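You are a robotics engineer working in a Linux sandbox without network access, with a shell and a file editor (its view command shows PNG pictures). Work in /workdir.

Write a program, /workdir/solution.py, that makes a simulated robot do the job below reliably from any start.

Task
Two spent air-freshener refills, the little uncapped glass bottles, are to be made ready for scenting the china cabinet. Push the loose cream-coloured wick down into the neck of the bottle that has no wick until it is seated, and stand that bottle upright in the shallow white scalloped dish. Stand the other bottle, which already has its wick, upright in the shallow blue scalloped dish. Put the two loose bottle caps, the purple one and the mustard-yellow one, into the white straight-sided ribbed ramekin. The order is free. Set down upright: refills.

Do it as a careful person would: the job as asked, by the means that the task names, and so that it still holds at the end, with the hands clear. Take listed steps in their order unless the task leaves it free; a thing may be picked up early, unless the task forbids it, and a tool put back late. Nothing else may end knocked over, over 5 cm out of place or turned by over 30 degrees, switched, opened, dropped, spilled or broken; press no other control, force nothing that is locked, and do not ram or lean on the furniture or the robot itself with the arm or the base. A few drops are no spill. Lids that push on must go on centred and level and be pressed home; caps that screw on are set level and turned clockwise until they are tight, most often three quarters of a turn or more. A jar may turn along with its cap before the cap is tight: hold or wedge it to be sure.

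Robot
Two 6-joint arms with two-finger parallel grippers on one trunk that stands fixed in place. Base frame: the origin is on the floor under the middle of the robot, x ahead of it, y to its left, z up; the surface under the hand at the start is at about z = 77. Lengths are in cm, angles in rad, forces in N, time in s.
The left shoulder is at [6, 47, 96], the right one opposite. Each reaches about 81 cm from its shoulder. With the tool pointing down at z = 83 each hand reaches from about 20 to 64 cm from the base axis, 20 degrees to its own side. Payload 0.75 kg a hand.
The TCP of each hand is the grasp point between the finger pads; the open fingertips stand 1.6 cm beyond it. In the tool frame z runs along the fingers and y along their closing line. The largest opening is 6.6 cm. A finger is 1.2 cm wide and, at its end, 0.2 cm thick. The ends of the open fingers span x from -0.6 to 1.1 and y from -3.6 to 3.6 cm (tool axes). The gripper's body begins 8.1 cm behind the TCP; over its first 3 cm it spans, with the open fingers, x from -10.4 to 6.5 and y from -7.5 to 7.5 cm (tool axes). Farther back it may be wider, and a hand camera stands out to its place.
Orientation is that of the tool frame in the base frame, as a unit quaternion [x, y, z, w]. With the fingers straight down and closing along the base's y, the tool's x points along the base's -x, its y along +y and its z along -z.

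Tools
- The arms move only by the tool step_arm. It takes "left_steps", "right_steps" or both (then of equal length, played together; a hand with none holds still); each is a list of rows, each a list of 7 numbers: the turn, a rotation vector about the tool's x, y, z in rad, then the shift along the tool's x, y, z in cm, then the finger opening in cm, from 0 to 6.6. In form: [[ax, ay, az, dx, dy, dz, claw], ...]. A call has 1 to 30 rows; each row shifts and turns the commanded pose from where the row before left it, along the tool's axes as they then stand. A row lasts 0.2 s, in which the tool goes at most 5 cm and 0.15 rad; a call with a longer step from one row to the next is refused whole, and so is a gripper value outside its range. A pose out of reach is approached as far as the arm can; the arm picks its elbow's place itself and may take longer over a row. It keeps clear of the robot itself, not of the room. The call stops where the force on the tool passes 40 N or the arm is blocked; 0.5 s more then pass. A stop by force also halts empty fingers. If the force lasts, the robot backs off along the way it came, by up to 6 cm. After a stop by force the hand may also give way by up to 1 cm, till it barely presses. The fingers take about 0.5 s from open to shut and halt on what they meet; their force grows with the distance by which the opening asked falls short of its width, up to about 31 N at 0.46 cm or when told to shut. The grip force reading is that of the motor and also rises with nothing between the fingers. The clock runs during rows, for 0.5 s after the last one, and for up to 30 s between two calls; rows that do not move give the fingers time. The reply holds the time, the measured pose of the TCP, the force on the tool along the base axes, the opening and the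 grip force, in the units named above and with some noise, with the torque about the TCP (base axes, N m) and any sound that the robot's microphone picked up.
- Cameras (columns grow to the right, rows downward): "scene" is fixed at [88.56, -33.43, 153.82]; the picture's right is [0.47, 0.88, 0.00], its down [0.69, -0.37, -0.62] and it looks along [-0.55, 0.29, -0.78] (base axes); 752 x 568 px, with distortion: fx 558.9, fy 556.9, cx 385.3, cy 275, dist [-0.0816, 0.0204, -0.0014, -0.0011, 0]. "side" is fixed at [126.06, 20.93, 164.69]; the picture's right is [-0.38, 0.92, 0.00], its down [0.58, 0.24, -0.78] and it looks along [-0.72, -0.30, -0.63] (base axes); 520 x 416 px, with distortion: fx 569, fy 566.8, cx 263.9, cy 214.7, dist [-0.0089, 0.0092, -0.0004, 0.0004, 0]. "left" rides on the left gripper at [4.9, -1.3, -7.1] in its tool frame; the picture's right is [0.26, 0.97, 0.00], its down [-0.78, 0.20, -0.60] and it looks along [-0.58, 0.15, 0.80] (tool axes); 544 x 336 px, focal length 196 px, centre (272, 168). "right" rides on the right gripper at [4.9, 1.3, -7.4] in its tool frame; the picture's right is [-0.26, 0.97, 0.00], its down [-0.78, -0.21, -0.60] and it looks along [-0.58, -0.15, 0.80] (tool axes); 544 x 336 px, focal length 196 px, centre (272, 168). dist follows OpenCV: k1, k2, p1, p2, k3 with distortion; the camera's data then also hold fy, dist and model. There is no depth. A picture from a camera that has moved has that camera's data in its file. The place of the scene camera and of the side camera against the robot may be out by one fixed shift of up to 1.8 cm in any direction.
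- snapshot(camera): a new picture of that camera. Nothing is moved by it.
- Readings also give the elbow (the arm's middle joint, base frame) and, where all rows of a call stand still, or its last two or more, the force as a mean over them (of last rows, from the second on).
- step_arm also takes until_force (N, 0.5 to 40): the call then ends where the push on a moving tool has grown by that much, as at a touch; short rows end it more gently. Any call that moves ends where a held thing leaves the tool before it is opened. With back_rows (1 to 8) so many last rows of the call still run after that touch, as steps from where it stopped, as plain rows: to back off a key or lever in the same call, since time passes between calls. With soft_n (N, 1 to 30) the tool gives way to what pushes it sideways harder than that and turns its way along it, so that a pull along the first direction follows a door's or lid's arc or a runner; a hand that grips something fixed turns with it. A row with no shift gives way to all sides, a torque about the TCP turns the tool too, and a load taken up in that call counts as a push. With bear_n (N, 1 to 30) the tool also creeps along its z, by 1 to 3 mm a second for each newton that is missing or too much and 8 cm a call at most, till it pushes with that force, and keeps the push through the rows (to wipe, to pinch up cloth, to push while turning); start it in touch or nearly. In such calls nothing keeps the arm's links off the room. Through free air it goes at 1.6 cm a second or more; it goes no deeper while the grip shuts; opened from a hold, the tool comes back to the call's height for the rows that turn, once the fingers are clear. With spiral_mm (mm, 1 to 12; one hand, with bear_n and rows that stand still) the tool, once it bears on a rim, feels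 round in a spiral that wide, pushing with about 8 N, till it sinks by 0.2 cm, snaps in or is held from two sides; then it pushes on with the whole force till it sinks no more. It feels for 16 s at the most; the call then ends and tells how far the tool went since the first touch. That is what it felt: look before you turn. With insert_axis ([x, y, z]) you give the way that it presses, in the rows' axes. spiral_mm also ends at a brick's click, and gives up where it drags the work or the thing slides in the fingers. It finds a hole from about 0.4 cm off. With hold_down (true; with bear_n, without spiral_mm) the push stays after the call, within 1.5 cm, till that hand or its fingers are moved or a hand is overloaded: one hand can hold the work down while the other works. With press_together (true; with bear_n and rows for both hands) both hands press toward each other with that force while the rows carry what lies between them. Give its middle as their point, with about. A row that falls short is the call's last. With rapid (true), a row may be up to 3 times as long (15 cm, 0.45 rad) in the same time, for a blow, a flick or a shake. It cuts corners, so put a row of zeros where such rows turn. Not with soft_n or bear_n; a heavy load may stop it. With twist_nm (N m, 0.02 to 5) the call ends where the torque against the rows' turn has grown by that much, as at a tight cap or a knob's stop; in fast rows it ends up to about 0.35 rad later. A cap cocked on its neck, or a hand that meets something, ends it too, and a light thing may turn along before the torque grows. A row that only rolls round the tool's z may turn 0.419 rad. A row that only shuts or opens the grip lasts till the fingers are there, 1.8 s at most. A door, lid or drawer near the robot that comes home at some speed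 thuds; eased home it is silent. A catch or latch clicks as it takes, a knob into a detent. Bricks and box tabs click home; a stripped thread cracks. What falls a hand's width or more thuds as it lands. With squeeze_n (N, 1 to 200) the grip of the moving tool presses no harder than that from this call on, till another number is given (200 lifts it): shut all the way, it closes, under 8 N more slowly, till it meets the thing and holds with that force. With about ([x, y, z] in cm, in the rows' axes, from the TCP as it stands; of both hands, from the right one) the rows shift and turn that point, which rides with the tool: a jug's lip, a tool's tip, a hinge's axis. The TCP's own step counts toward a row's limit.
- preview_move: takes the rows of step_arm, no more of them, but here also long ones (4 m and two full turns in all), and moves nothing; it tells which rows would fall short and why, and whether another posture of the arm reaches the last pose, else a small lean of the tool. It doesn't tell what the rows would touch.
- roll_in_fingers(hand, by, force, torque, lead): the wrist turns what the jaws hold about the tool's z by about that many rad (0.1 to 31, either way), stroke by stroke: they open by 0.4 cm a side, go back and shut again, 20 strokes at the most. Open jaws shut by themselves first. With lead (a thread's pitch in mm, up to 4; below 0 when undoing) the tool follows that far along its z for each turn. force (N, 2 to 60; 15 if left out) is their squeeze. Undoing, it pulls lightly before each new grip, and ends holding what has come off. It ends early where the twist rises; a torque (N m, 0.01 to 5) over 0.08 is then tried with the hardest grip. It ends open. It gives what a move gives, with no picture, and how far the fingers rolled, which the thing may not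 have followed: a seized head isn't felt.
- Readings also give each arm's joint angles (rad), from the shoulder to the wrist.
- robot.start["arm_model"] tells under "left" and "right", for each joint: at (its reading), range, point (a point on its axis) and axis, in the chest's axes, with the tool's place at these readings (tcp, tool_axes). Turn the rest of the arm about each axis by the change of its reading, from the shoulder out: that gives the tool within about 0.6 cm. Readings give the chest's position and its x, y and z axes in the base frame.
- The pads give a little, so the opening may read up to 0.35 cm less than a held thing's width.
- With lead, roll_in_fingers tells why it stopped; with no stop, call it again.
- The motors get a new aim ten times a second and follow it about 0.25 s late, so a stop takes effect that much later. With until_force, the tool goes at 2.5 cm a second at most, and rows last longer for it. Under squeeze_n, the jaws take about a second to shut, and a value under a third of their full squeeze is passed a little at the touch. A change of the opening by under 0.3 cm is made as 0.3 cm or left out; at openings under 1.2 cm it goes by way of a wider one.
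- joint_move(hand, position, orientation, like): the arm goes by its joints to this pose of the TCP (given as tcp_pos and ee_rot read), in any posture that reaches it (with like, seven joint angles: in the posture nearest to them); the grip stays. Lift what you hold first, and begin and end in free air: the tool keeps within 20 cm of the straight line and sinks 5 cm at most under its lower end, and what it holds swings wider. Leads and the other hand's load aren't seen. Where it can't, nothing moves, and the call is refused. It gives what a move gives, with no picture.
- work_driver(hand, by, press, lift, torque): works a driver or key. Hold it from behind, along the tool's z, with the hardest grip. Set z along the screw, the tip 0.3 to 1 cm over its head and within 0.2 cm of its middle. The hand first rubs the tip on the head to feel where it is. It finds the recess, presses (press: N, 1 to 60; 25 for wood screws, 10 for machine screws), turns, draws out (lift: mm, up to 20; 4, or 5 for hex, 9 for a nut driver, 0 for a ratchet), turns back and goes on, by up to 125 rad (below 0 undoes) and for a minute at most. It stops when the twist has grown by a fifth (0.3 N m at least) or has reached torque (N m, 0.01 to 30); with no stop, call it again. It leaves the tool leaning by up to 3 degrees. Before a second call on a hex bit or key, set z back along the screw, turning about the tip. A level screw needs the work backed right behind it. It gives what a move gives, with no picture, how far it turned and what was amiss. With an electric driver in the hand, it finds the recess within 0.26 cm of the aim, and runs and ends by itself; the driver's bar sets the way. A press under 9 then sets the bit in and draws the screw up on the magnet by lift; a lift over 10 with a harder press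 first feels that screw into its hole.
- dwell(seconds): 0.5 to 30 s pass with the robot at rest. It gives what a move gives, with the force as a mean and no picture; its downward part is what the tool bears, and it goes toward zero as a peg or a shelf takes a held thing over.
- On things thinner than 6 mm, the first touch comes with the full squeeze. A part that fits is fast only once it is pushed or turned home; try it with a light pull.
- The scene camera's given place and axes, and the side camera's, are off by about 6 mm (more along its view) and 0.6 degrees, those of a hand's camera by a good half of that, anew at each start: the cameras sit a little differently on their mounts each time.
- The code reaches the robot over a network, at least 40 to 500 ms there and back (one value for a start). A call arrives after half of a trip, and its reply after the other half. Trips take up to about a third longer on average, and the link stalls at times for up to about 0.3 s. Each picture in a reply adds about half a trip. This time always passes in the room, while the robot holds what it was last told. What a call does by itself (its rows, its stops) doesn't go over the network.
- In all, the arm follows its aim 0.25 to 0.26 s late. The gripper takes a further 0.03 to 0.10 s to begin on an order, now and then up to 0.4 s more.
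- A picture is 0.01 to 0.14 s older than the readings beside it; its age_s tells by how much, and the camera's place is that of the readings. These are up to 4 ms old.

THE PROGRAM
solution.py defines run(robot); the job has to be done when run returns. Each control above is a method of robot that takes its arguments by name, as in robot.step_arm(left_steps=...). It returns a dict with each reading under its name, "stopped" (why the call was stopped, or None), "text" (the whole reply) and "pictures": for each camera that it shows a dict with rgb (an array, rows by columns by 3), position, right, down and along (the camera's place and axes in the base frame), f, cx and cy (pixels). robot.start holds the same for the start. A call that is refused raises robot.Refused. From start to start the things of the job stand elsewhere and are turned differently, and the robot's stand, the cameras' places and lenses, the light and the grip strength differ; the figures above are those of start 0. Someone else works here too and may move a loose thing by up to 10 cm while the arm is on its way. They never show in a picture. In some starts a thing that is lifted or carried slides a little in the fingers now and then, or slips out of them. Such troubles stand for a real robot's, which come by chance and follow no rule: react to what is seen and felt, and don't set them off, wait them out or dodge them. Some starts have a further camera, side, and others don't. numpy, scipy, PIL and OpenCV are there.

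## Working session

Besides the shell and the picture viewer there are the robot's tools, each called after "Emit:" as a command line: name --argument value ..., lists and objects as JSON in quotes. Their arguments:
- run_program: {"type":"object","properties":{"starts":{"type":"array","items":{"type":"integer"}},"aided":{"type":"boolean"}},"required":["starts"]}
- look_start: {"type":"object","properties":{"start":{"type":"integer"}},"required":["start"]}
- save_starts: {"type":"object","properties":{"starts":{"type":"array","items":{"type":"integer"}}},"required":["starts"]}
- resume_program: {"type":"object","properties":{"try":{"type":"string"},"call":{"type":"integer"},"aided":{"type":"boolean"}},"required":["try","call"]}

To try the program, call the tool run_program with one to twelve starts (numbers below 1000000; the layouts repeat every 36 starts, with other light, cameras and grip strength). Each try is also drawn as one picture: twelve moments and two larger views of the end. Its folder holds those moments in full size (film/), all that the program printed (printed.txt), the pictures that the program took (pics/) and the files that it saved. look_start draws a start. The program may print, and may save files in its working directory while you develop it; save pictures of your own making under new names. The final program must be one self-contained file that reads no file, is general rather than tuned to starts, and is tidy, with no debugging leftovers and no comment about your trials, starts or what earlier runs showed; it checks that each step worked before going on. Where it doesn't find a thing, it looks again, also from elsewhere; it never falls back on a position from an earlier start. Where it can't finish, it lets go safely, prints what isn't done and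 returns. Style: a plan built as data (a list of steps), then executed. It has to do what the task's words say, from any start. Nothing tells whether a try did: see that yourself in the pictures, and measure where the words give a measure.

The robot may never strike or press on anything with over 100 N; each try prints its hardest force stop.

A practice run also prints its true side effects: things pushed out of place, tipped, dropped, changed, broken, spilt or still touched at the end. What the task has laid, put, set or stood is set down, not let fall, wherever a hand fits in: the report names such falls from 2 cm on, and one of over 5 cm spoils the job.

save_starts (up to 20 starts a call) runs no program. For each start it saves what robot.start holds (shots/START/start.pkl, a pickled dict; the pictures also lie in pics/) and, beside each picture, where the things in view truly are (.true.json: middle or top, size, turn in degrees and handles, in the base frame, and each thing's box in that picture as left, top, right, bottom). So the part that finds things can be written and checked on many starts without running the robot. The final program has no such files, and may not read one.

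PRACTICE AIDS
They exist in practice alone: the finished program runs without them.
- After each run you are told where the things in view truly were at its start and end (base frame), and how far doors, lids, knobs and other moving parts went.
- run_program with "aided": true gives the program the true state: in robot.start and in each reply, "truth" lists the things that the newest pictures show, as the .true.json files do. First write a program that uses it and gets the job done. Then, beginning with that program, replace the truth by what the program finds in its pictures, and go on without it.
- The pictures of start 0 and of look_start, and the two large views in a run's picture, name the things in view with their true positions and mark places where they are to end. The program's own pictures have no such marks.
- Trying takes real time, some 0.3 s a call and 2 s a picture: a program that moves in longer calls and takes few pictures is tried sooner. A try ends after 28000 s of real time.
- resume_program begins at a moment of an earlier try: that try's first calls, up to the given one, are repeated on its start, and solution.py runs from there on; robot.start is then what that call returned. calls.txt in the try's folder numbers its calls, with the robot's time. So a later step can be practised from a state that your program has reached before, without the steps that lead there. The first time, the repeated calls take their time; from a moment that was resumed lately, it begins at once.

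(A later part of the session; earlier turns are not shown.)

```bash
        return q

    def line(self, start, end, step=2.5):
        """The postures that take the TCP along a straight line."""
        (here, _), (there, _) = self.pose(start), self.pose(end)
        count = int(np.ceil(max(np.linalg.norm(there - here) / step, np.linalg.norm(end - start) / 0.1) - 1e-3))
        return [self.keep_wrist(start + (end - start) * share, here + (there - here) * share)
                for share in np.arange(1, count) / count] + [end] * (count > 0)

'''+s[b:]
s=s.replace("def go(self, q, step=3.0,","def go(self, q, step=2.5,")
open('p2_arm.py','w').write(s)
EOF
sed -i 's/^from dataclasses import dataclass, replace/from dataclasses import dataclass, field, replace/' p1_vision.py
cat > p4_job.py <<'EOF'


# ---------------------------------------------------------------- the job

@dataclass(frozen=True)
class Grip:
    """How a thing is taken: how far from its foot, with what opening beforehand and what squeeze."""
    height: float
    opening: float
    squeeze: float


@dataclass
class Hold:
    """A thing in the hand, in tool axes, and the posture in which it was taken."""
    name: str
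    thing: Thing
    tilt: float
    taken_at: np.ndarray

    def placed(self, tcp, axes):
        return replace(self.thing, foot=tcp + axes @ self.thing.foot, axis=axes @ self.thing.axis)

    @property
    def load(self):
        kind, axis = KINDS[self.thing.kind], self.thing.axis
        ring = kind.radius * heading(np.arange(12) * np.pi / 6) @ np.array([Y, np.cross(axis, Y), axis])
        return np.vstack([self.thing.at(height) + ring for height in np.linspace(0, 0.7 * kind.height, 3)])


GRIPS = {"bottle": Grip(3.1, OPEN, 25), "purple cap": Grip(3.4, 5.0, 14), "yellow cap": Grip(3.4, 5.0, 14),
         "wick": Grip(WICK_GRASP, 3.0, 200)}
NAMES = ("white dish", "blue dish", "ramekin", "purple cap", "yellow cap", "wicked bottle", "bare bottle", "wick")
TILTS = (0.15, 0.35, 0.55, 0.7, 0.85, 1.0)
CLEAR_LEVEL = TABLE + 12.5
PRESS_POINT = np.array([1.0, 0.0, 0.4])
FOUND = 0.5

# Places to look from: the TCP, the swing of the hand from the arm's plane, its tilt and its roll.
VANTAGES = {
    "right": [(32, -30, 100, 0, 0, 0), (30, -12, 100, -0.8, 0.1, 0), (34, 0, 98, -1.2, 0.35, 0),
              (46, -2, 97, -0.3, 0.3, 0), (50, -18, 97, -0.9, 0, 0), (50, -30, 96, 0, 0.3, 0),
              (44, -38, 97, 0.9, 0.3, 0), (34, -36, 95, 0.1, 1.25, 0), (34, -24, 96, -0.2, 1.2, 0.5),
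              (36, -24, 98, 0.7, -0.2, 0)],
    "left": [(32, 14, 100, 0, 0, 0), (30, 0, 100, 0.8, 0.1, 0), (32, -2, 97, 1.0, 0.4, 0), (46, 2, 97, 0.3, 0.3, 0),
             (46, 14, 97, -0.7, 0.3, 0), (34, 20, 95, -0.1, 1.25, 0), (36, 12, 98, -0.7, -0.2, 0)],
}


def kind_of(name):
    return "bottle" if name.endswith("bottle") else name


def posture(arm, x, y, z, swing, tilt, roll):
    tcp = np.array([x, y, z], float)
    return arm.solve(tcp, hand_axes(-Z, heading(bearing(tcp - arm.shoulder) + swing), tilt) @ turn(Z, roll))


def grasp_point(thing, tilt):
    """Where the thing's axis crosses the tool's z: nearer the fingertips for a thin thing that lies."""
    if thing.upright:
        return 0 * Z
    fingertip = 1.6 * np.sin(tilt) + 0.6 * np.cos(tilt) + (0 if thing.kind == "wick" else 0.4)
    return Z * max(0.0, (fingertip - KINDS[thing.kind].radius) / np.sin(tilt))


def foreseen_hold(name, thing, tilt):
    axis = -np.array([np.sin(tilt), 0, np.cos(tilt)])
    return Hold(name, replace(thing, foot=grasp_point(thing, tilt) - axis * GRIPS[thing.kind].height, axis=axis), tilt, None)


class Job:
    """What is known of the table, and the skills that the steps are made of."""

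    def __init__(self, robot):
        self.arms = [Arm(robot, "right"), Arm(robot, "left")]
        self.active, self.views = None, []
        self.things, self.seated = {}, False

    # ---- getting about

    def others(self, *names):
        return [thing for name, thing in self.things.items() if name not in names]

    def known(self, name):
        if name not in self.things:
            raise Trouble(f"the {name} is not to be seen")
        return self.things[name]

    def use(self, arm):
        """Give the table to one arm; the other one waits at its own side."""
        if arm is not self.active:
            for other in self.arms:
                if other is not arm:
                    self.park(other)
            self.active = arm

    def park(self, arm):
        self.travel(arm, posture(arm, 30, -47 * arm.sign, 105, 0, 0.1, 0), CLEAR_LEVEL + 7)

    def travel(self, arm, q, level=CLEAR_LEVEL):
        held = arm.held
        arm.follow(route(arm, q, self.others(held and held.name), held.load if held else NO_LOAD, level))
        self.check_hold(arm)

    def check_hold(self, arm):
        if arm.held and not 0.55 < arm.opening / (2 * KINDS[arm.held.thing.kind].radius) < 1.25:
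            raise Trouble(f"the {arm.held.name} is not in the hand")

    # ---- looking

    def tour(self, arm):
        self.use(arm)
        arm.grip(OPEN)
        views = []
        for vantage in VANTAGES[arm.side]:
            self.travel(arm, posture(arm, *vantage), CLEAR_LEVEL + 5)
            views.append(arm.snap())
        if not arm.calibrated:
            arm.calibrate(views)
        return views

    def survey(self):
        """Look the whole table over, with the left hand as well if the right one misses something."""
        self.views = self.tour(self.arms[0])
        last, self.things = self.things, {}
        self.identify(self.views, last)
        if self.missing():
            self.identify(self.tour(self.arms[1]), last)

    def missing(self):
        wick_in = "bare bottle" in self.things and self.things["bare bottle"].proud
        return [name for name in NAMES if name not in self.things and not (name == "wick" and wick_in)]

    def identify(self, views, last):
        for name in NAMES:
            if name in self.missing():
                thing = self.find(views, name, WORK_LOW, WORK_HIGH, last)
                if thing:
                    self.things[name] = thing

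    def candidates(self, views, name, low, high):
        kind = kind_of(name)
        found = search(views, kind, low, high, lying=kind == "wick")
        if kind == "bottle":
            for dish in (self.things[other] for other in ("white dish", "blue dish") if other in self.things):
                if np.all(dish.foot[:2] > low) and np.all(dish.foot[:2] < high):
                    found += search(views, kind, dish.foot[:2] - 4, dish.foot[:2] + 4, level=dish.at(0.7)[2], most=1)
            found = [replace(bottle, proud=WICK_PROUD * (wick_shadow(views, bottle) > 0.3)) for bottle in found]
        if kind.endswith("cap") and max([cap.score for cap in found], default=0) < 0.8:
            found += search(views, kind, low, high, lying=True)
        least = 0.72 if kind == "wick" or kind.endswith("cap") else FOUND
        return sorted((thing for thing in found if thing.score > least), key=lambda thing: -thing.score)

    def find(self, views, name, low, high, last):
        """The named thing between two corners, or None."""
        if name.endswith("cap") and "ramekin" in self.things:
            cap = cap_in_ramekin(views, name, self.things["ramekin"])
            if cap:
                return cap
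        found = self.candidates(views, name, low, high)
        if not name.endswith("bottle"):
            return found[0] if found else None
        other = "bare bottle" if name == "wicked bottle" else "wicked bottle"
        if name == "wicked bottle" or not self.seated:
            found = [bottle for bottle in found if bool(bottle.proud) == (name == "wicked bottle")] or found * (name != "wicked bottle")
        if other in self.things:
            found = [bottle for bottle in found if span(bottle.foot - self.things[other].foot) > 3.5]
        if name in last and found:
            found = [min((bottle for bottle in found if bottle.score > found[0].score - 0.3),
                         key=lambda bottle: span(bottle.foot - last[name].foot))]
        return found[0] if found else None

    def update(self, name, thing):
        """Note a thing's new place; what stands in it has gone along."""
        for other in [other for other in self.things if self.inside(other, name)]:
            self.things[other] = replace(self.things[other], foot=self.things[other].foot + thing.foot - self.things[name].foot)
        self.things[name] = thing

    def inside(self, name, vessel):
        if name == vessel or name not in self.things or vessel not in self.things or not KINDS[kind_of(vessel)].floor:
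            return False
        return span(self.things[name].middle - self.things[vessel].foot) < 3.4

    def lookout(self, arm, point, q, level, aside=0.0):
        """A posture at this height, facing as in q, from which the camera sees a point beyond the fingertips."""
        axes = arm.pose(q)[1]
        facing, full_tilt = unit(flat(np.cross(axes[:, 1], Z))), np.arccos(-axes[2, 2])
        height = level - point[2]
        for tilt in (full_tilt, full_tilt * 0.6, 0.0, 0.6, 0.9):
            if arm.held and tilt != full_tilt and arm.held.name != "wick":
                continue
            back = height * np.tan(tilt) - 2.0 / np.cos(tilt)
            tcp = point + Z * height - facing * back + np.cross(Z, facing) * aside
            found = arm.solve(tcp, hand_axes(-Z, facing, tilt) if abs(axes[2, 1]) < 0.5 else axes, q)
            if found is not None:
                return found
        return arm.keep_wrist(q, point + Z * height + np.cross(Z, facing) * aside - facing * height * np.tan(full_tilt))

    def glance(self, arm):
        view = arm.snap()
        if arm.held:
            view.hide(arm.tcp + arm.held.load @ arm.axes.T, margin=4)
        return view

    def look_for(self, arm, name, q, level=CLEAR_LEVEL, aside=0.0):
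        """Go and see where a thing is now; if it has gone, look from higher up and from either side."""
        expected = self.known(name)
        for rise, shift in ((0, aside), (10, 7), (10, -7)):
            self.travel(arm, self.lookout(arm, expected.middle, q, level + rise, shift), level)
            view = self.glance(arm)
            for reach in (3, 14):
                thing = self.find([view], name, expected.middle[:2] - reach, expected.middle[:2] + reach, self.things)
                if thing and (reach > 3 or thing.score > 0.7):
                    self.update(name, thing)
                    return view
        raise Trouble(f"the {name} is no longer where it was")

    # ---- taking and leaving

    def grasp_stance(self, arm, name, tilt):
        thing = self.things[name]
        grip, things = GRIPS[thing.kind], self.others(name)
        if thing.upright:
            return best_stance(arm, thing.at(grip.height), 0 * Z, tilt, grip.opening, things)
        axes = hand_axes(-thing.axis, -Z, tilt)
        return rate(arm, thing.at(grip.height) - axes @ grasp_point(thing, tilt), axes, grip.opening, things, NO_LOAD, 6.0)

    def release_stance(self, arm, hold, place):
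        """The best posture for standing the held thing in a vessel, or at a spot on the table."""
        spots = [place]
        if isinstance(place, str):
            vessel = self.known(place)
            spots = [vessel.at(KINDS[place].floor)]
            if place == "ramekin":
                spots = spots[0] + 1.65 * heading(bearing(vessel.foot - arm.shoulder) + np.arange(8) * np.pi / 4)
        kind = KINDS[hold.thing.kind]
        load = hold.load[12:]
        return min(best_stance(arm, spot, hold.thing.foot, hold.tilt, 2 * kind.radius + 0.8, self.others(hold.name), load)
                   for spot in spots)

    def best_way(self, name, place):
        """The cost, arm and tilt of the best way to take a thing to a place with one hand."""
        thing, ways = self.known(name), [(np.inf, None, None)]
        for arm in self.arms:
            for tilt in TILTS if thing.upright else (WICK_TILT,):
                cost = 0.5 * tilt ** 2 + 0.5 * (not arm.calibrated) + self.grasp_stance(arm, name, tilt).cost
                if cost < min(way[0] for way in ways):
                    ways.append((cost + self.release_stance(arm, foreseen_hold(name, thing, tilt), place).cost, arm, tilt))
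        return min(ways, key=lambda way: way[0])

    def pick(self, arm, name, tilt):
        """Take a thing up, following it if it has been moved."""
        self.use(arm)
        if not arm.calibrated:
            self.tour(arm)
        grip = GRIPS[kind_of(name)]
        arm.grip(grip.opening)
        for _ in range(4):
            expected, stance = self.known(name), self.grasp_stance(arm, name, tilt)
            if stance.cost > 15:
                raise Trouble(f"the {arm.side} hand cannot get at the {name}")
            first = self.look_for(arm, name, stance.q, aside=4.0 * (name == "wick"))
            thing, stance = self.things[name], self.grasp_stance(arm, name, tilt)
            if span(thing.middle - expected.middle) > 3.5 or stance.cost > 15:
                continue
            tcp, axes = arm.pose(stance.q)
            hover = max(thing.top[2] + 2.4, tcp[2] + 3.0)
            self.travel(arm, self.lookout(arm, thing.middle, stance.q, hover) if thing.upright
                        else arm.shifted(stance.q, Z * 3), hover)
            second = arm.snap()
            thing = refine([first, second], thing, 0.4)
            if refine([second], thing).score > FOUND:
                break
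        else:
            raise Trouble(f"the {name} does not stay in view")
        self.things[name] = thing
        self.take(arm, name, tilt, hover)

    def take(self, arm, name, tilt, hover):
        thing, grip, stance = self.things[name], GRIPS[kind_of(name)], self.grasp_stance(arm, name, tilt)
        if stance.cost > 15:
            raise Trouble(f"the {arm.side} hand cannot get at the {name}")
        target = arm.pose(stance.q)[0]
        arm.go(arm.keep_wrist(stance.q, flat(target) + Z * hover))
        if arm.lower(target + Z * (name == "wick"), 0.9):
            raise Trouble(f"the hand met something above the {name}")
        if name == "wick" and not arm.lower(target - Z, 0.25):
            raise Trouble("the fingertips did not meet the table beside the wick")
        arm.grip(0.0, squeeze_n=grip.squeeze)
        arm.rest()
        if name == "wick":
            thing = refine([arm.snap()], replace(thing, foot=thing.foot + arm.axes[:, 1] * dot(arm.tcp - thing.foot, arm.axes[:, 1])))
        foot, axis = arm.axes.T @ (thing.foot - arm.tcp), arm.axes.T @ thing.axis
        if name != "wick":
            foot, axis = foot * [1, 0, 1], unit(axis * [1, 0, 1])
        arm.held = Hold(name, replace(thing, foot=foot, axis=axis), tilt, arm.joints)
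        self.check_hold(arm)
        arm.shift(Z * 2.0, step=0.5)
        self.check_hold(arm)

    def set_down(self, arm, q):
        """Lower the held thing into the posture q until it stands, let go of it and rise."""
        hold, target = arm.held, arm.pose(q)[0]
        foot = hold.placed(*arm.pose(q)).foot
        stands = arm.lower(foot + Z * 1.4, 0.6, hold.thing.foot) or arm.lower(foot - Z * 1.2, 0.3, hold.thing.foot)
        self.check_hold(arm)
        if not stands or arm.tcp[2] > target[2] + 1.5:
            raise Trouble(f"the {hold.name} did not come to stand where it should")
        self.let_go(arm)

    def let_go(self, arm):
        hold, arm.held = arm.held, None
        thing = hold.placed(arm.tcp, arm.axes)
        self.things[hold.name] = replace(thing, axis=Z if thing.upright else unit(flat(thing.axis)))
        cramped = self.inside(hold.name, "ramekin")
        for opening in (arm.opening + 0.6, arm.opening + 1.4 if cramped else GRIPS[thing.kind].opening):
            arm.grip(opening)
        arm.shift(Z * 2.5, step=0.5)
        arm.go(arm.keep_wrist(arm.goal, flat(arm.tcp) + Z * max(CLEAR_LEVEL, arm.tcp[2])), step=1.5)

    def deliver(self, arm, place):
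        """Carry the held thing low over the table to its place and stand it there."""
        hold = arm.held
        level = TABLE + (6.4 if place_is(place, "ramekin") else 4.4) - dot(hold.thing.foot, hold.thing.axis)[0]
        for _ in range(4):
            stance = self.release_stance(arm, hold, place)
            if stance.cost > 15:
                break
            if isinstance(place, str):
                expected = self.things[place]
                aside = 6.0 * np.sign(dot(arm.tcp - expected.foot, arm.pose(stance.q)[1][:, 1])[0])
                self.look_for(arm, place, stance.q, level, aside)
                stance = self.release_stance(arm, hold, place)
                if span(self.things[place].foot - expected.foot) > 3.5 or stance.cost > 15:
                    continue
            self.travel(arm, arm.keep_wrist(stance.q, flat(arm.pose(stance.q)[0]) + Z * level), level)
            if isinstance(place, str) and self.has_gone(arm, place):
                continue
            return self.set_down(arm, stance.q)
        raise Trouble(f"the {arm.side} hand cannot get the {hold.name} to its place")

    def has_gone(self, arm, name):
        thing, view = self.things[name], self.glance(arm)
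        shown = view.sample(sketch(view, KINDS[name], thing.foot[None], Z[None])[0])[1].mean()
        return shown > 0.3 and support([view], name, thing.foot[None], Z[None], slack=0.6, firm=1.5)[0] < 0.2

    def relay_spot(self):
        """A bare spot on the table, with room around it, that both hands reach."""
        nearest = min(thing.middle[0] for thing in self.things.values())
        spots = grid((max(nearest, 24), -16), (52, 10), 1.0)
        around = np.vstack([0 * Z, 3 * heading(np.arange(6) * np.pi / 3)])
        spots = spots[colour_share(self.views, "wood", spots[:, None] + around) > 0.6]
        if not len(spots):
            raise Trouble("there is no free spot on the table")
        room = np.array([min(thing.distance(spot[None] + Z) for thing in self.things.values()) for spot in spots])
        reach = np.max([span(spots - arm.shoulder) for arm in self.arms], axis=0)
        return spots[np.argmax(np.minimum(room, 6.5) - 0.25 * reach)]

    def put(self, name, vessel):
        """Stand a thing in a vessel, by way of the table where no one hand reaches both."""
        for _ in range(3):
            place = vessel
            cost, arm, tilt = self.best_way(name, vessel)
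            if cost > 5:
                spot = self.relay_spot()
                if span(spot - self.things[name].foot) > 8 and self.best_way(name, spot)[0] + 3 < cost:
                    place = spot
                    cost, arm, tilt = self.best_way(name, spot)
            if cost > 20:
                break
            self.pick(arm, name, tilt)
            self.deliver(arm, place)
            arm.grip(OPEN)
            self.look_for(arm, name, arm.goal)
            if self.is_in(name, vessel):
                return
        raise Trouble(f"the {name} did not get into the {vessel}")

    def is_in(self, name, vessel):
        if not self.inside(name, vessel):
            return False
        thing = self.things[name]
        return vessel == "ramekin" or (thing.upright and span(thing.foot - self.things[vessel].foot) < 1.6)

    # ---- the wick

    def neck_stance(self, arm, hold, name):
        """The posture in which the held wick is as deep in the bottle as the fingers allow."""
        bottle = self.known(name)
        depth = -dot(hold.thing.foot - 1.55 * Z, hold.thing.axis)[0] - 1.1
        return best_stance(arm, bottle.top - Z * depth, hold.thing.foot, hold.tilt, 2.5,
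                           self.others(name, hold.name), rise=depth + 2)

    def fit_wick(self, name, bottle):
        """Take the wick by its dark end, find the neck with its tip, and push it home."""
        if not self.known(bottle).proud:
            hold = foreseen_hold(name, self.known(name), WICK_TILT)
            arm = min(self.arms, key=lambda arm: self.grasp_stance(arm, name, WICK_TILT).cost
                      + self.neck_stance(arm, hold, bottle).cost + (not arm.calibrated))
            self.pick(arm, name, WICK_TILT)
            self.thread(arm, bottle)
        self.press_home(self.active, bottle)

    def aim(self, arm, name):
        """Look at the neck from both sides with the wick upright, and give the posture for going in."""
        for _ in range(4):
            expected, stance = self.things[name], self.neck_stance(arm, arm.held, name)
            if stance.cost > 15:
                break
            level = expected.top[2] + 4.0 + WICK_GRASP
            self.look_for(arm, name, stance.q, level)
            bottle, stance = self.things[name], self.neck_stance(arm, arm.held, name)
            if span(bottle.foot - expected.foot) > 1.5 or stance.cost > 15:
                continue
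            axes, views = arm.pose(stance.q)[1], []
            for aside in (-3.5, 3.5):
                tip = bottle.top + Z * 1.8 - unit(flat(axes[:, 2])) * 2.5 + axes[:, 1] * aside
                tcp = tip - axes @ arm.held.thing.foot
                self.travel(arm, arm.keep_wrist(stance.q, tcp), tcp[2])
                views.append(self.glance(arm))
            bottle = refine(views, bottle, 0.6)
            if bottle.score > FOUND:
                self.things[name] = bottle
                return stance.q
        raise Trouble(f"the wick cannot be brought over the {name}")

    def thread(self, arm, name):
        """Dab the tip at the likeliest place of the hole until it goes in, then lower the wick and let go."""
        q, hold = self.aim(arm, name), arm.held
        axes = arm.pose(q)[1]
        facing = unit(flat(axes[:, 2]))
        offsets = flat(grid((-0.7, -0.7), (0.7, 0.7), 0.02))
        belief = 1 / (1 + (offsets @ facing / 0.15) ** 2 + (offsets @ axes[:, 1] / 0.06) ** 2) ** 2
        offset = 0 * Z
        for _ in range(16):
            tcp = self.things[name].top + offset + Z * 1.3 - axes @ hold.thing.foot
            arm.go(arm.shifted(q, tcp - arm.pose(q)[0]), step=0.8)
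            arm.shift(-Z * 0.3)
            view = arm.snap()
            self.check_hold(arm)
            wick = slid_wick(view, hold.placed(arm.tcp, arm.axes))
            if wick.score > 0.25:
                hold.thing.foot = arm.axes.T @ (wick.foot - arm.tcp)
            view.hide(arm.tcp + hold.load @ arm.axes.T)
            bottle = self.things[name] = refine([view], self.things[name])
            if bottle.score < FOUND:
                raise Trouble(f"the {name} is no longer under the wick")
            if not arm.lower(bottle.top + offset - Z * 0.8, 0.2, hold.thing.foot):
                break
            missed = hold.placed(arm.tcp, arm.axes).foot - bottle.top
            belief *= 1 - 0.9 * np.exp(-(span(offsets - missed) / 0.085) ** 4)
            offset = offsets[cv2.blur(belief.reshape(70, 70), (5, 5)).argmax()]
            arm.shift(Z * 0.9, step=0.5)
        else:
            raise Trouble("the wick does not find the neck")
        depth = -dot(hold.thing.foot - 1.55 * Z, hold.thing.axis)[0] - 1.1
        arm.lower(bottle.top + offset - Z * depth, 0.4, hold.thing.foot)
        arm.held = None
        del self.things[hold.name]
        self.things[name] = replace(bottle, proud=WICK_PROUD)
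        arm.grip(2.5)
        arm.shift(Z * 4.0, step=0.8)

    def press_home(self, arm, name):
        """Press on the wick with the shut fingers until it stands no prouder than a seated one."""
        bottle = self.things[name]
        seat = bottle.top + Z * WICK_PROUD
        stance = best_stance(arm, seat, PRESS_POINT, WICK_TILT, 0.0, self.others(name), rise=4.0)
        arm.grip(0.0)
        arm.go(arm.shifted(stance.q, Z * 2.5), step=1.0)
        touched = arm.lower(seat - Z * 0.9, 0.25, PRESS_POINT)
        self.proud = (arm.tcp + arm.axes @ PRESS_POINT - bottle.top)[2]
        arm.shift(Z * 3.0, step=0.8)
        arm.grip(OPEN)
        self.seated = True
        self.look_for(arm, name, arm.goal, CLEAR_LEVEL + 1)
        self.seated = bool(touched and self.proud < WICK_PROUD + 0.5 and self.things[name].proud)
        if not self.seated:
            raise Trouble("the wick is not seated")

    def is_seated(self, name, bottle):
        return self.seated and bottle in self.things and bool(self.things[bottle].proud)

    # ---- when something goes wrong

    def make_safe(self):
        """Put back whatever is still held, and lift the open hand clear."""
        arm = self.active
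        if arm is None:
            return
        try:
            self.check_hold(arm)
            if arm.held:
                self.travel(arm, arm.shifted(arm.held.taken_at, Z * 3), arm.tcp[2] + 2)
                self.set_down(arm, arm.held.taken_at)
        except Trouble as trouble:
            print(f"While putting back: {trouble}.")
        arm.held = None
        arm.grip(max(arm.opening, min(arm.opening + 1.5, OPEN)))
        arm.go(arm.keep_wrist(arm.goal, flat(arm.tcp) + Z * max(CLEAR_LEVEL + 2, arm.tcp[2])), step=1.0)
        arm.hop(arm.command)


def place_is(place, name):
    return isinstance(place, str) and place == name


# ---------------------------------------------------------------- the plan

@dataclass(frozen=True)
class Step:
    """One step: a skill, the check that it has worked, the thing and where it goes."""
    skill: Callable
    check: Callable
    thing: str
    goal: str

    def done(self, job):
        return self.check(job, self.thing, self.goal)


PLAN = [
    Step(Job.put, Job.is_in, "purple cap", "ramekin"),
    Step(Job.put, Job.is_in, "yellow cap", "ramekin"),
    Step(Job.put, Job.is_in, "wicked bottle", "blue dish"),
    Step(Job.fit_wick, Job.is_seated, "wick", "bare bottle"),
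    Step(Job.put, Job.is_in, "bare bottle", "white dish"),
]
TRIES = 5


def run(robot):
    job = Job(robot)
    tries = {step: 0 for step in PLAN}
    for _ in range(TRIES * len(PLAN)):
        try:
            job.survey()
            pending = [step for step in PLAN if not step.done(job) and tries[step] < TRIES]
            if not pending:
                break
            for step in pending:
                tries[step] += 1
                step.skill(job, step.thing, step.goal)
        except (Trouble, robot.Refused) as trouble:
            print(f"Trouble: {trouble}.")
            job.make_safe()
    job.use(None)
    for step in PLAN:
        print(f"{'Done' if step.done(job) else 'NOT DONE'}: the {step.thing} in the {step.goal}.")
EOF
sed -i 's/^import cv2/from typing import Callable\n\nimport cv2/' p1_vision.py; python - <<'EOF'
s=open('/workdir/dev/p1_vision.py').read().replace("field, replace\n\nfrom typing","field, replace\nfrom typing");open('/workdir/dev/p1_vision.py','w').write(s)
s=open('/workdir/dev/p2_arm.py').read()
s=s.replace('''        """A picture of the hand's camera, with the joint readings and the opening that go with it."""
''','''        """A picture of the hand's camera, taken at rest, with the fingers marked as hiding the view."""
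        self.rest()
''');open('/workdir/dev/p2_arm.py','w').write(s)
EOF
cat > rec.py <<'EOF'


# ---- development only: record every call
import pickle as _pickle, traceback as _tb
np.set_printoptions(suppress=True, precision=2, linewidth=200)
_TN={'white dish':'white scent dish','blue dish':'blue scent dish','ramekin':'ramekin','purple cap':'lavender refill cap','yellow cap':'vanilla refill cap','bare bottle':'vanilla refill bottle','wicked bottle':'lavender refill bottle','wick':'vanilla wick'}
class _Rec:
    def __init__(s, robot):
        s._r = robot; s.start = robot.start; s.Refused = robot.Refused; s.log = []; s.truth = {}; s.notes = []
        s._t(robot.start)
    def _t(s, r):
        for t in r.get('truth') or []:
            o = s.truth.get(t['name']); s.truth[t['name']] = t
            if o and t['name'] in _TN.values() and (np.linalg.norm(np.subtract(o['centre'], t['centre'])) > 0.25 or abs(o.get('tilt',0)-t.get('tilt',0))>3):
                s.note('      truth', t['name'], t['centre'], t.get('tilt'))
    def note(s, *a): s.notes.append(' '.join(map(str, (len(s.log),) + a)))
    def __getattr__(s, n):
        def f(**kw):
            try: r = getattr(s._r, n)(**kw)
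            except s._r.Refused as e:
                s.log.append((n, kw, str(e))); s.note('REFUSED', n, e); raise
            s.log.append((n, kw, r)); s._t(r)
            odd = [l for l in r['text'].split('\n') if n != 'snapshot' and not l.startswith(('left_', 'right_', 'chest', 'time', 'right joints', 'left joints', 'stops so far'))]
            if odd: s.note('  !!', n, [o[:150] for o in odd])
            return r
        return f
_R = [None]
def _fmt(v):
    if isinstance(v, Arm): return v.side
    if isinstance(v, Thing): return '%s%s%s sc %.2f%s' % (v.kind, v.foot, '' if v.upright else v.axis, v.score, ' proud' if v.proud else '')
    if isinstance(v, (View, list, dict, Hold)): return ''
    if isinstance(v, tuple): return ' '.join(map(_fmt, v))
    if isinstance(v, float): return '%.2f' % v
    return str(v)
def _trace(owner, name, after=None, args=True):
    f = getattr(owner, name) if not isinstance(owner, dict) else owner[name]
    def g(*a, **k):
        try: r = f(*a, **k)
        except Trouble as e:
            _R[0].note(name, 'TROUBLE', e); raise
        _R[0].note(name, _fmt(tuple(a[1:])) if args else '', '->', _fmt(r), after(a, r) if after else '')
        return r
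    if isinstance(owner, dict): owner[name] = g
    else: setattr(owner, name, g)
def _tw():
    w, b = (_R[0].truth.get(n) for n in ('vanilla wick', 'vanilla refill bottle'))
    return ('true wick %s t%s bottle %s t%s' % (w['centre'], w['tilt'], b['centre'], b['tilt'])) if w and b else ''
_trace(Job, 'survey', lambda a, r: '\n' + '\n'.join('      %s: %s' % (n, _fmt(t)) for n, t in a[0].things.items()))
_trace(Job, 'best_way')
_trace(Job, 'look_for', lambda a, r: a[2] + ': ' + _fmt(a[0].things[a[2]]), False)
_trace(Job, 'take', lambda a, r: 'op %.2f foot %s q %s' % (a[1].opening, a[1].held.thing.foot, a[1].joints))
_trace(Job, 'set_down', lambda a, r: '', False)
_trace(Job, 'aim', lambda a, r: _fmt(a[0].things[a[2]]))
_trace(Job, 'press_home', lambda a, r: 'proud %.2f' % a[0].proud)
_trace(Arm, 'calibrate', lambda a, r: '%s %s' % (np.degrees(a[0].offsets), a[0].mount[:3]))
_trace(Arm, 'lower', lambda a, r: 'left %s Fz %.1f %s' % (a[0].tcp + a[0].axes @ (a[3] if len(a) > 3 else 0 * Z) - a[1], a[0].force[2], _tw() if a[0].held and a[0].held.name == 'wick' else ''), False)
_trace(globals(), 'slid_wick', lambda a, r: 'moved %s' % (r.foot - a[1].foot), False)
_run = run
def run(robot):
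    r = _R[0] = _Rec(robot)
    try: _run(r)
    except Exception: print(_tb.format_exc()[-900:])
    finally:
        open('notes.txt', 'w').write('\n'.join(r.notes) + '\n')
        if type(robot).__name__ != 'Replay': _pickle.dump((r.start, r.log), open('log.pkl', 'wb'))
EOF
./build.sh p1_vision.py p2_arm.py p3_plan.py p4_job.py rec.py
sed -i "s/v.hidden=d\['hidden'\];V.append(v)/v.hidden=d['hidden'];V.append(v)\n    g=S.white_gains(V)\n    for v in V: v.balance(g)/; s/f=d\['focal'\]\[0\]/f=np.ravel(d['focal'])[0]/" t4.py
python t4.py r1 r2 r3 r4 r5 r6 r20 r25 2>&1 | sed 's/\[[^]]*\]//g' | cut -c1-130
```

```text
1386 ../solution.py
r1
  white dish 1.4s TRUE 0.70 ; false 0.53 ; false 0.50 ; false 0.32 
  blue dish  0.4s TRUE 0.99 ; false 0.34 
  ramekin    1.7s TRUE 0.76 ; false 0.42 ; false 0.31 ; false 0.29 
  purple cap 0.4s TRUE 0.93 
  yellow cap 1.1s TRUE 0.92 ; false 0.59 ; false 0.54 ; false 0.43 
  bottle     5.7s TRUE 0.91  sh -0.00; TRUE 0.87  sh 0.78; false 0.30 ; false 0.30 
  wick       1.6s TRUE 0.99 ; TRUE 0.84 ; false 0.50 ; false 0.50 
r2
  white dish 1.3s TRUE 0.83 ; false 0.44 ; false 0.39 ; false 0.31 
  blue dish  0.3s TRUE 0.97 
  ramekin    1.5s TRUE 0.55 ; false 0.37 ; false 0.31 
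  purple cap 0.3s TRUE 0.71 
  yellow cap 1.2s TRUE 0.79 ; false 0.65 ; false 0.64 ; false 0.64 
  bottle     5.0s TRUE 0.93  sh 0.06; TRUE 0.80  sh 0.65
  wick       1.4s TRUE 0.99 ; TRUE 0.71 ; false 0.55 ; false 0.50 
r3
  white dish 1.3s TRUE 0.81 ; false 0.54 ; false 0.49 ; false 0.31 
  blue dish  0.3s TRUE 0.58 
  ramekin    1.6s TRUE 0.83 ; false 0.37 ; false 0.33 ; false 0.33 
  purple cap 0.7s TRUE 0.97 ; TRUE 0.97 ; TRUE 0.84 
  yellow cap 1.2s TRUE 0.90 ; false 0.69 ; false 0.69 ; false 0.68 
  bottle     4.7s TRUE 0.97  sh 0.03; TRUE 0.76  sh 0.55; false 0.44 ; false 0.34 
  wick       1.4s TRUE 0.99 ; TRUE 0.80 ; TRUE 0.69 ; false 0.46 
r4
  white dish 1.2s TRUE 0.87 ; false 0.48 ; false 0.38 ; false 0.35 
  blue dish  0.4s TRUE 0.96 ; false 0.36 
  ramekin    1.4s TRUE 0.61 ; false 0.35 ; false 0.30 
  purple cap 0.3s TRUE 0.91 
  yellow cap 1.2s TRUE 0.95 ; false 0.68 ; false 0.68 ; false 0.51 
  bottle     5.1s TRUE 0.92  sh 0.02; TRUE 0.83  sh 0.66; false 0.37 ; false 0.36 
  wick       1.4s TRUE 0.99 ; false 0.79 ; TRUE 0.70 ; false 0.60 
r5
  white dish 1.4s TRUE 0.68 ; false 0.54 ; false 0.46 ; false 0.38 
  blue dish  0.6s TRUE 0.96 ; false 0.49 ; false 0.26 
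  ramekin    1.5s TRUE 0.73 ; false 0.35 ; false 0.33 ; false 0.27 
  purple cap 0.3s TRUE 0.93 
  yellow cap 1.0s TRUE 0.93 ; false 0.65 ; false 0.52 ; false 0.43 
  bottle     5.0s TRUE 0.89  sh 0.02; TRUE 0.86  sh 0.70; false 0.32 ; false 0.26 
  wick       1.7s TRUE 0.99 ; TRUE 0.82 ; false 0.69 ; false 0.49 
r6
  white dish 1.2s TRUE 0.63 ; false 0.42 ; false 0.39 ; false 0.29 
  blue dish  0.5s TRUE 0.97 ; false 0.32 
  ramekin    1.6s TRUE 0.63 ; false 0.34 ; false 0.32 ; false 0.30 
  purple cap 0.3s TRUE 0.91 
  yellow cap 1.1s TRUE 0.81 ; false 0.65 ; false 0.65 ; false 0.48 
  bottle     4.6s TRUE 0.95  sh 0.04; TRUE 0.82  sh 0.58; false 0.34 
  wick       1.4s TRUE 0.94 ; TRUE 0.77 ; false 0.65 ; false 0.48 
r20
  white dish 1.4s TRUE 0.89 ; false 0.53 ; false 0.44 ; false 0.36 
  blue dish  0.4s TRUE 0.76 ; false 0.48 
  ramekin    1.7s TRUE 0.90 ; false 0.42 ; false 0.37 ; false 0.29 
  purple cap 0.3s TRUE 0.95 
  yellow cap 1.0s TRUE 0.95 ; false 0.60 ; false 0.41 ; false 0.40 
  bottle     5.9s TRUE 0.93  sh 0.03; TRUE 0.82  sh 0.70; false 0.38 ; false 0.28 
  wick       1.8s TRUE 0.88 ; false 0.50 ; false 0.47 ; false 0.46 
r25
  white dish 1.3s TRUE 0.93 ; false 0.59 ; false 0.43 ; false 0.40 
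  blue dish  0.3s TRUE 0.96 
  ramekin    1.7s TRUE 0.77 ; false 0.33 ; false 0.29 ; false 0.28 
  purple cap 0.3s TRUE 0.94 
  yellow cap 1.1s TRUE 0.92 ; false 0.65 ; false 0.62 ; false 0.43 
  bottle     5.8s TRUE 0.98  sh 0.01; TRUE 0.80  sh 0.63; false 0.33 ; false 0.30 
  wick       1.5s TRUE 0.99 ; TRUE 0.82 ; false 0.66 ; false 0.53 
```

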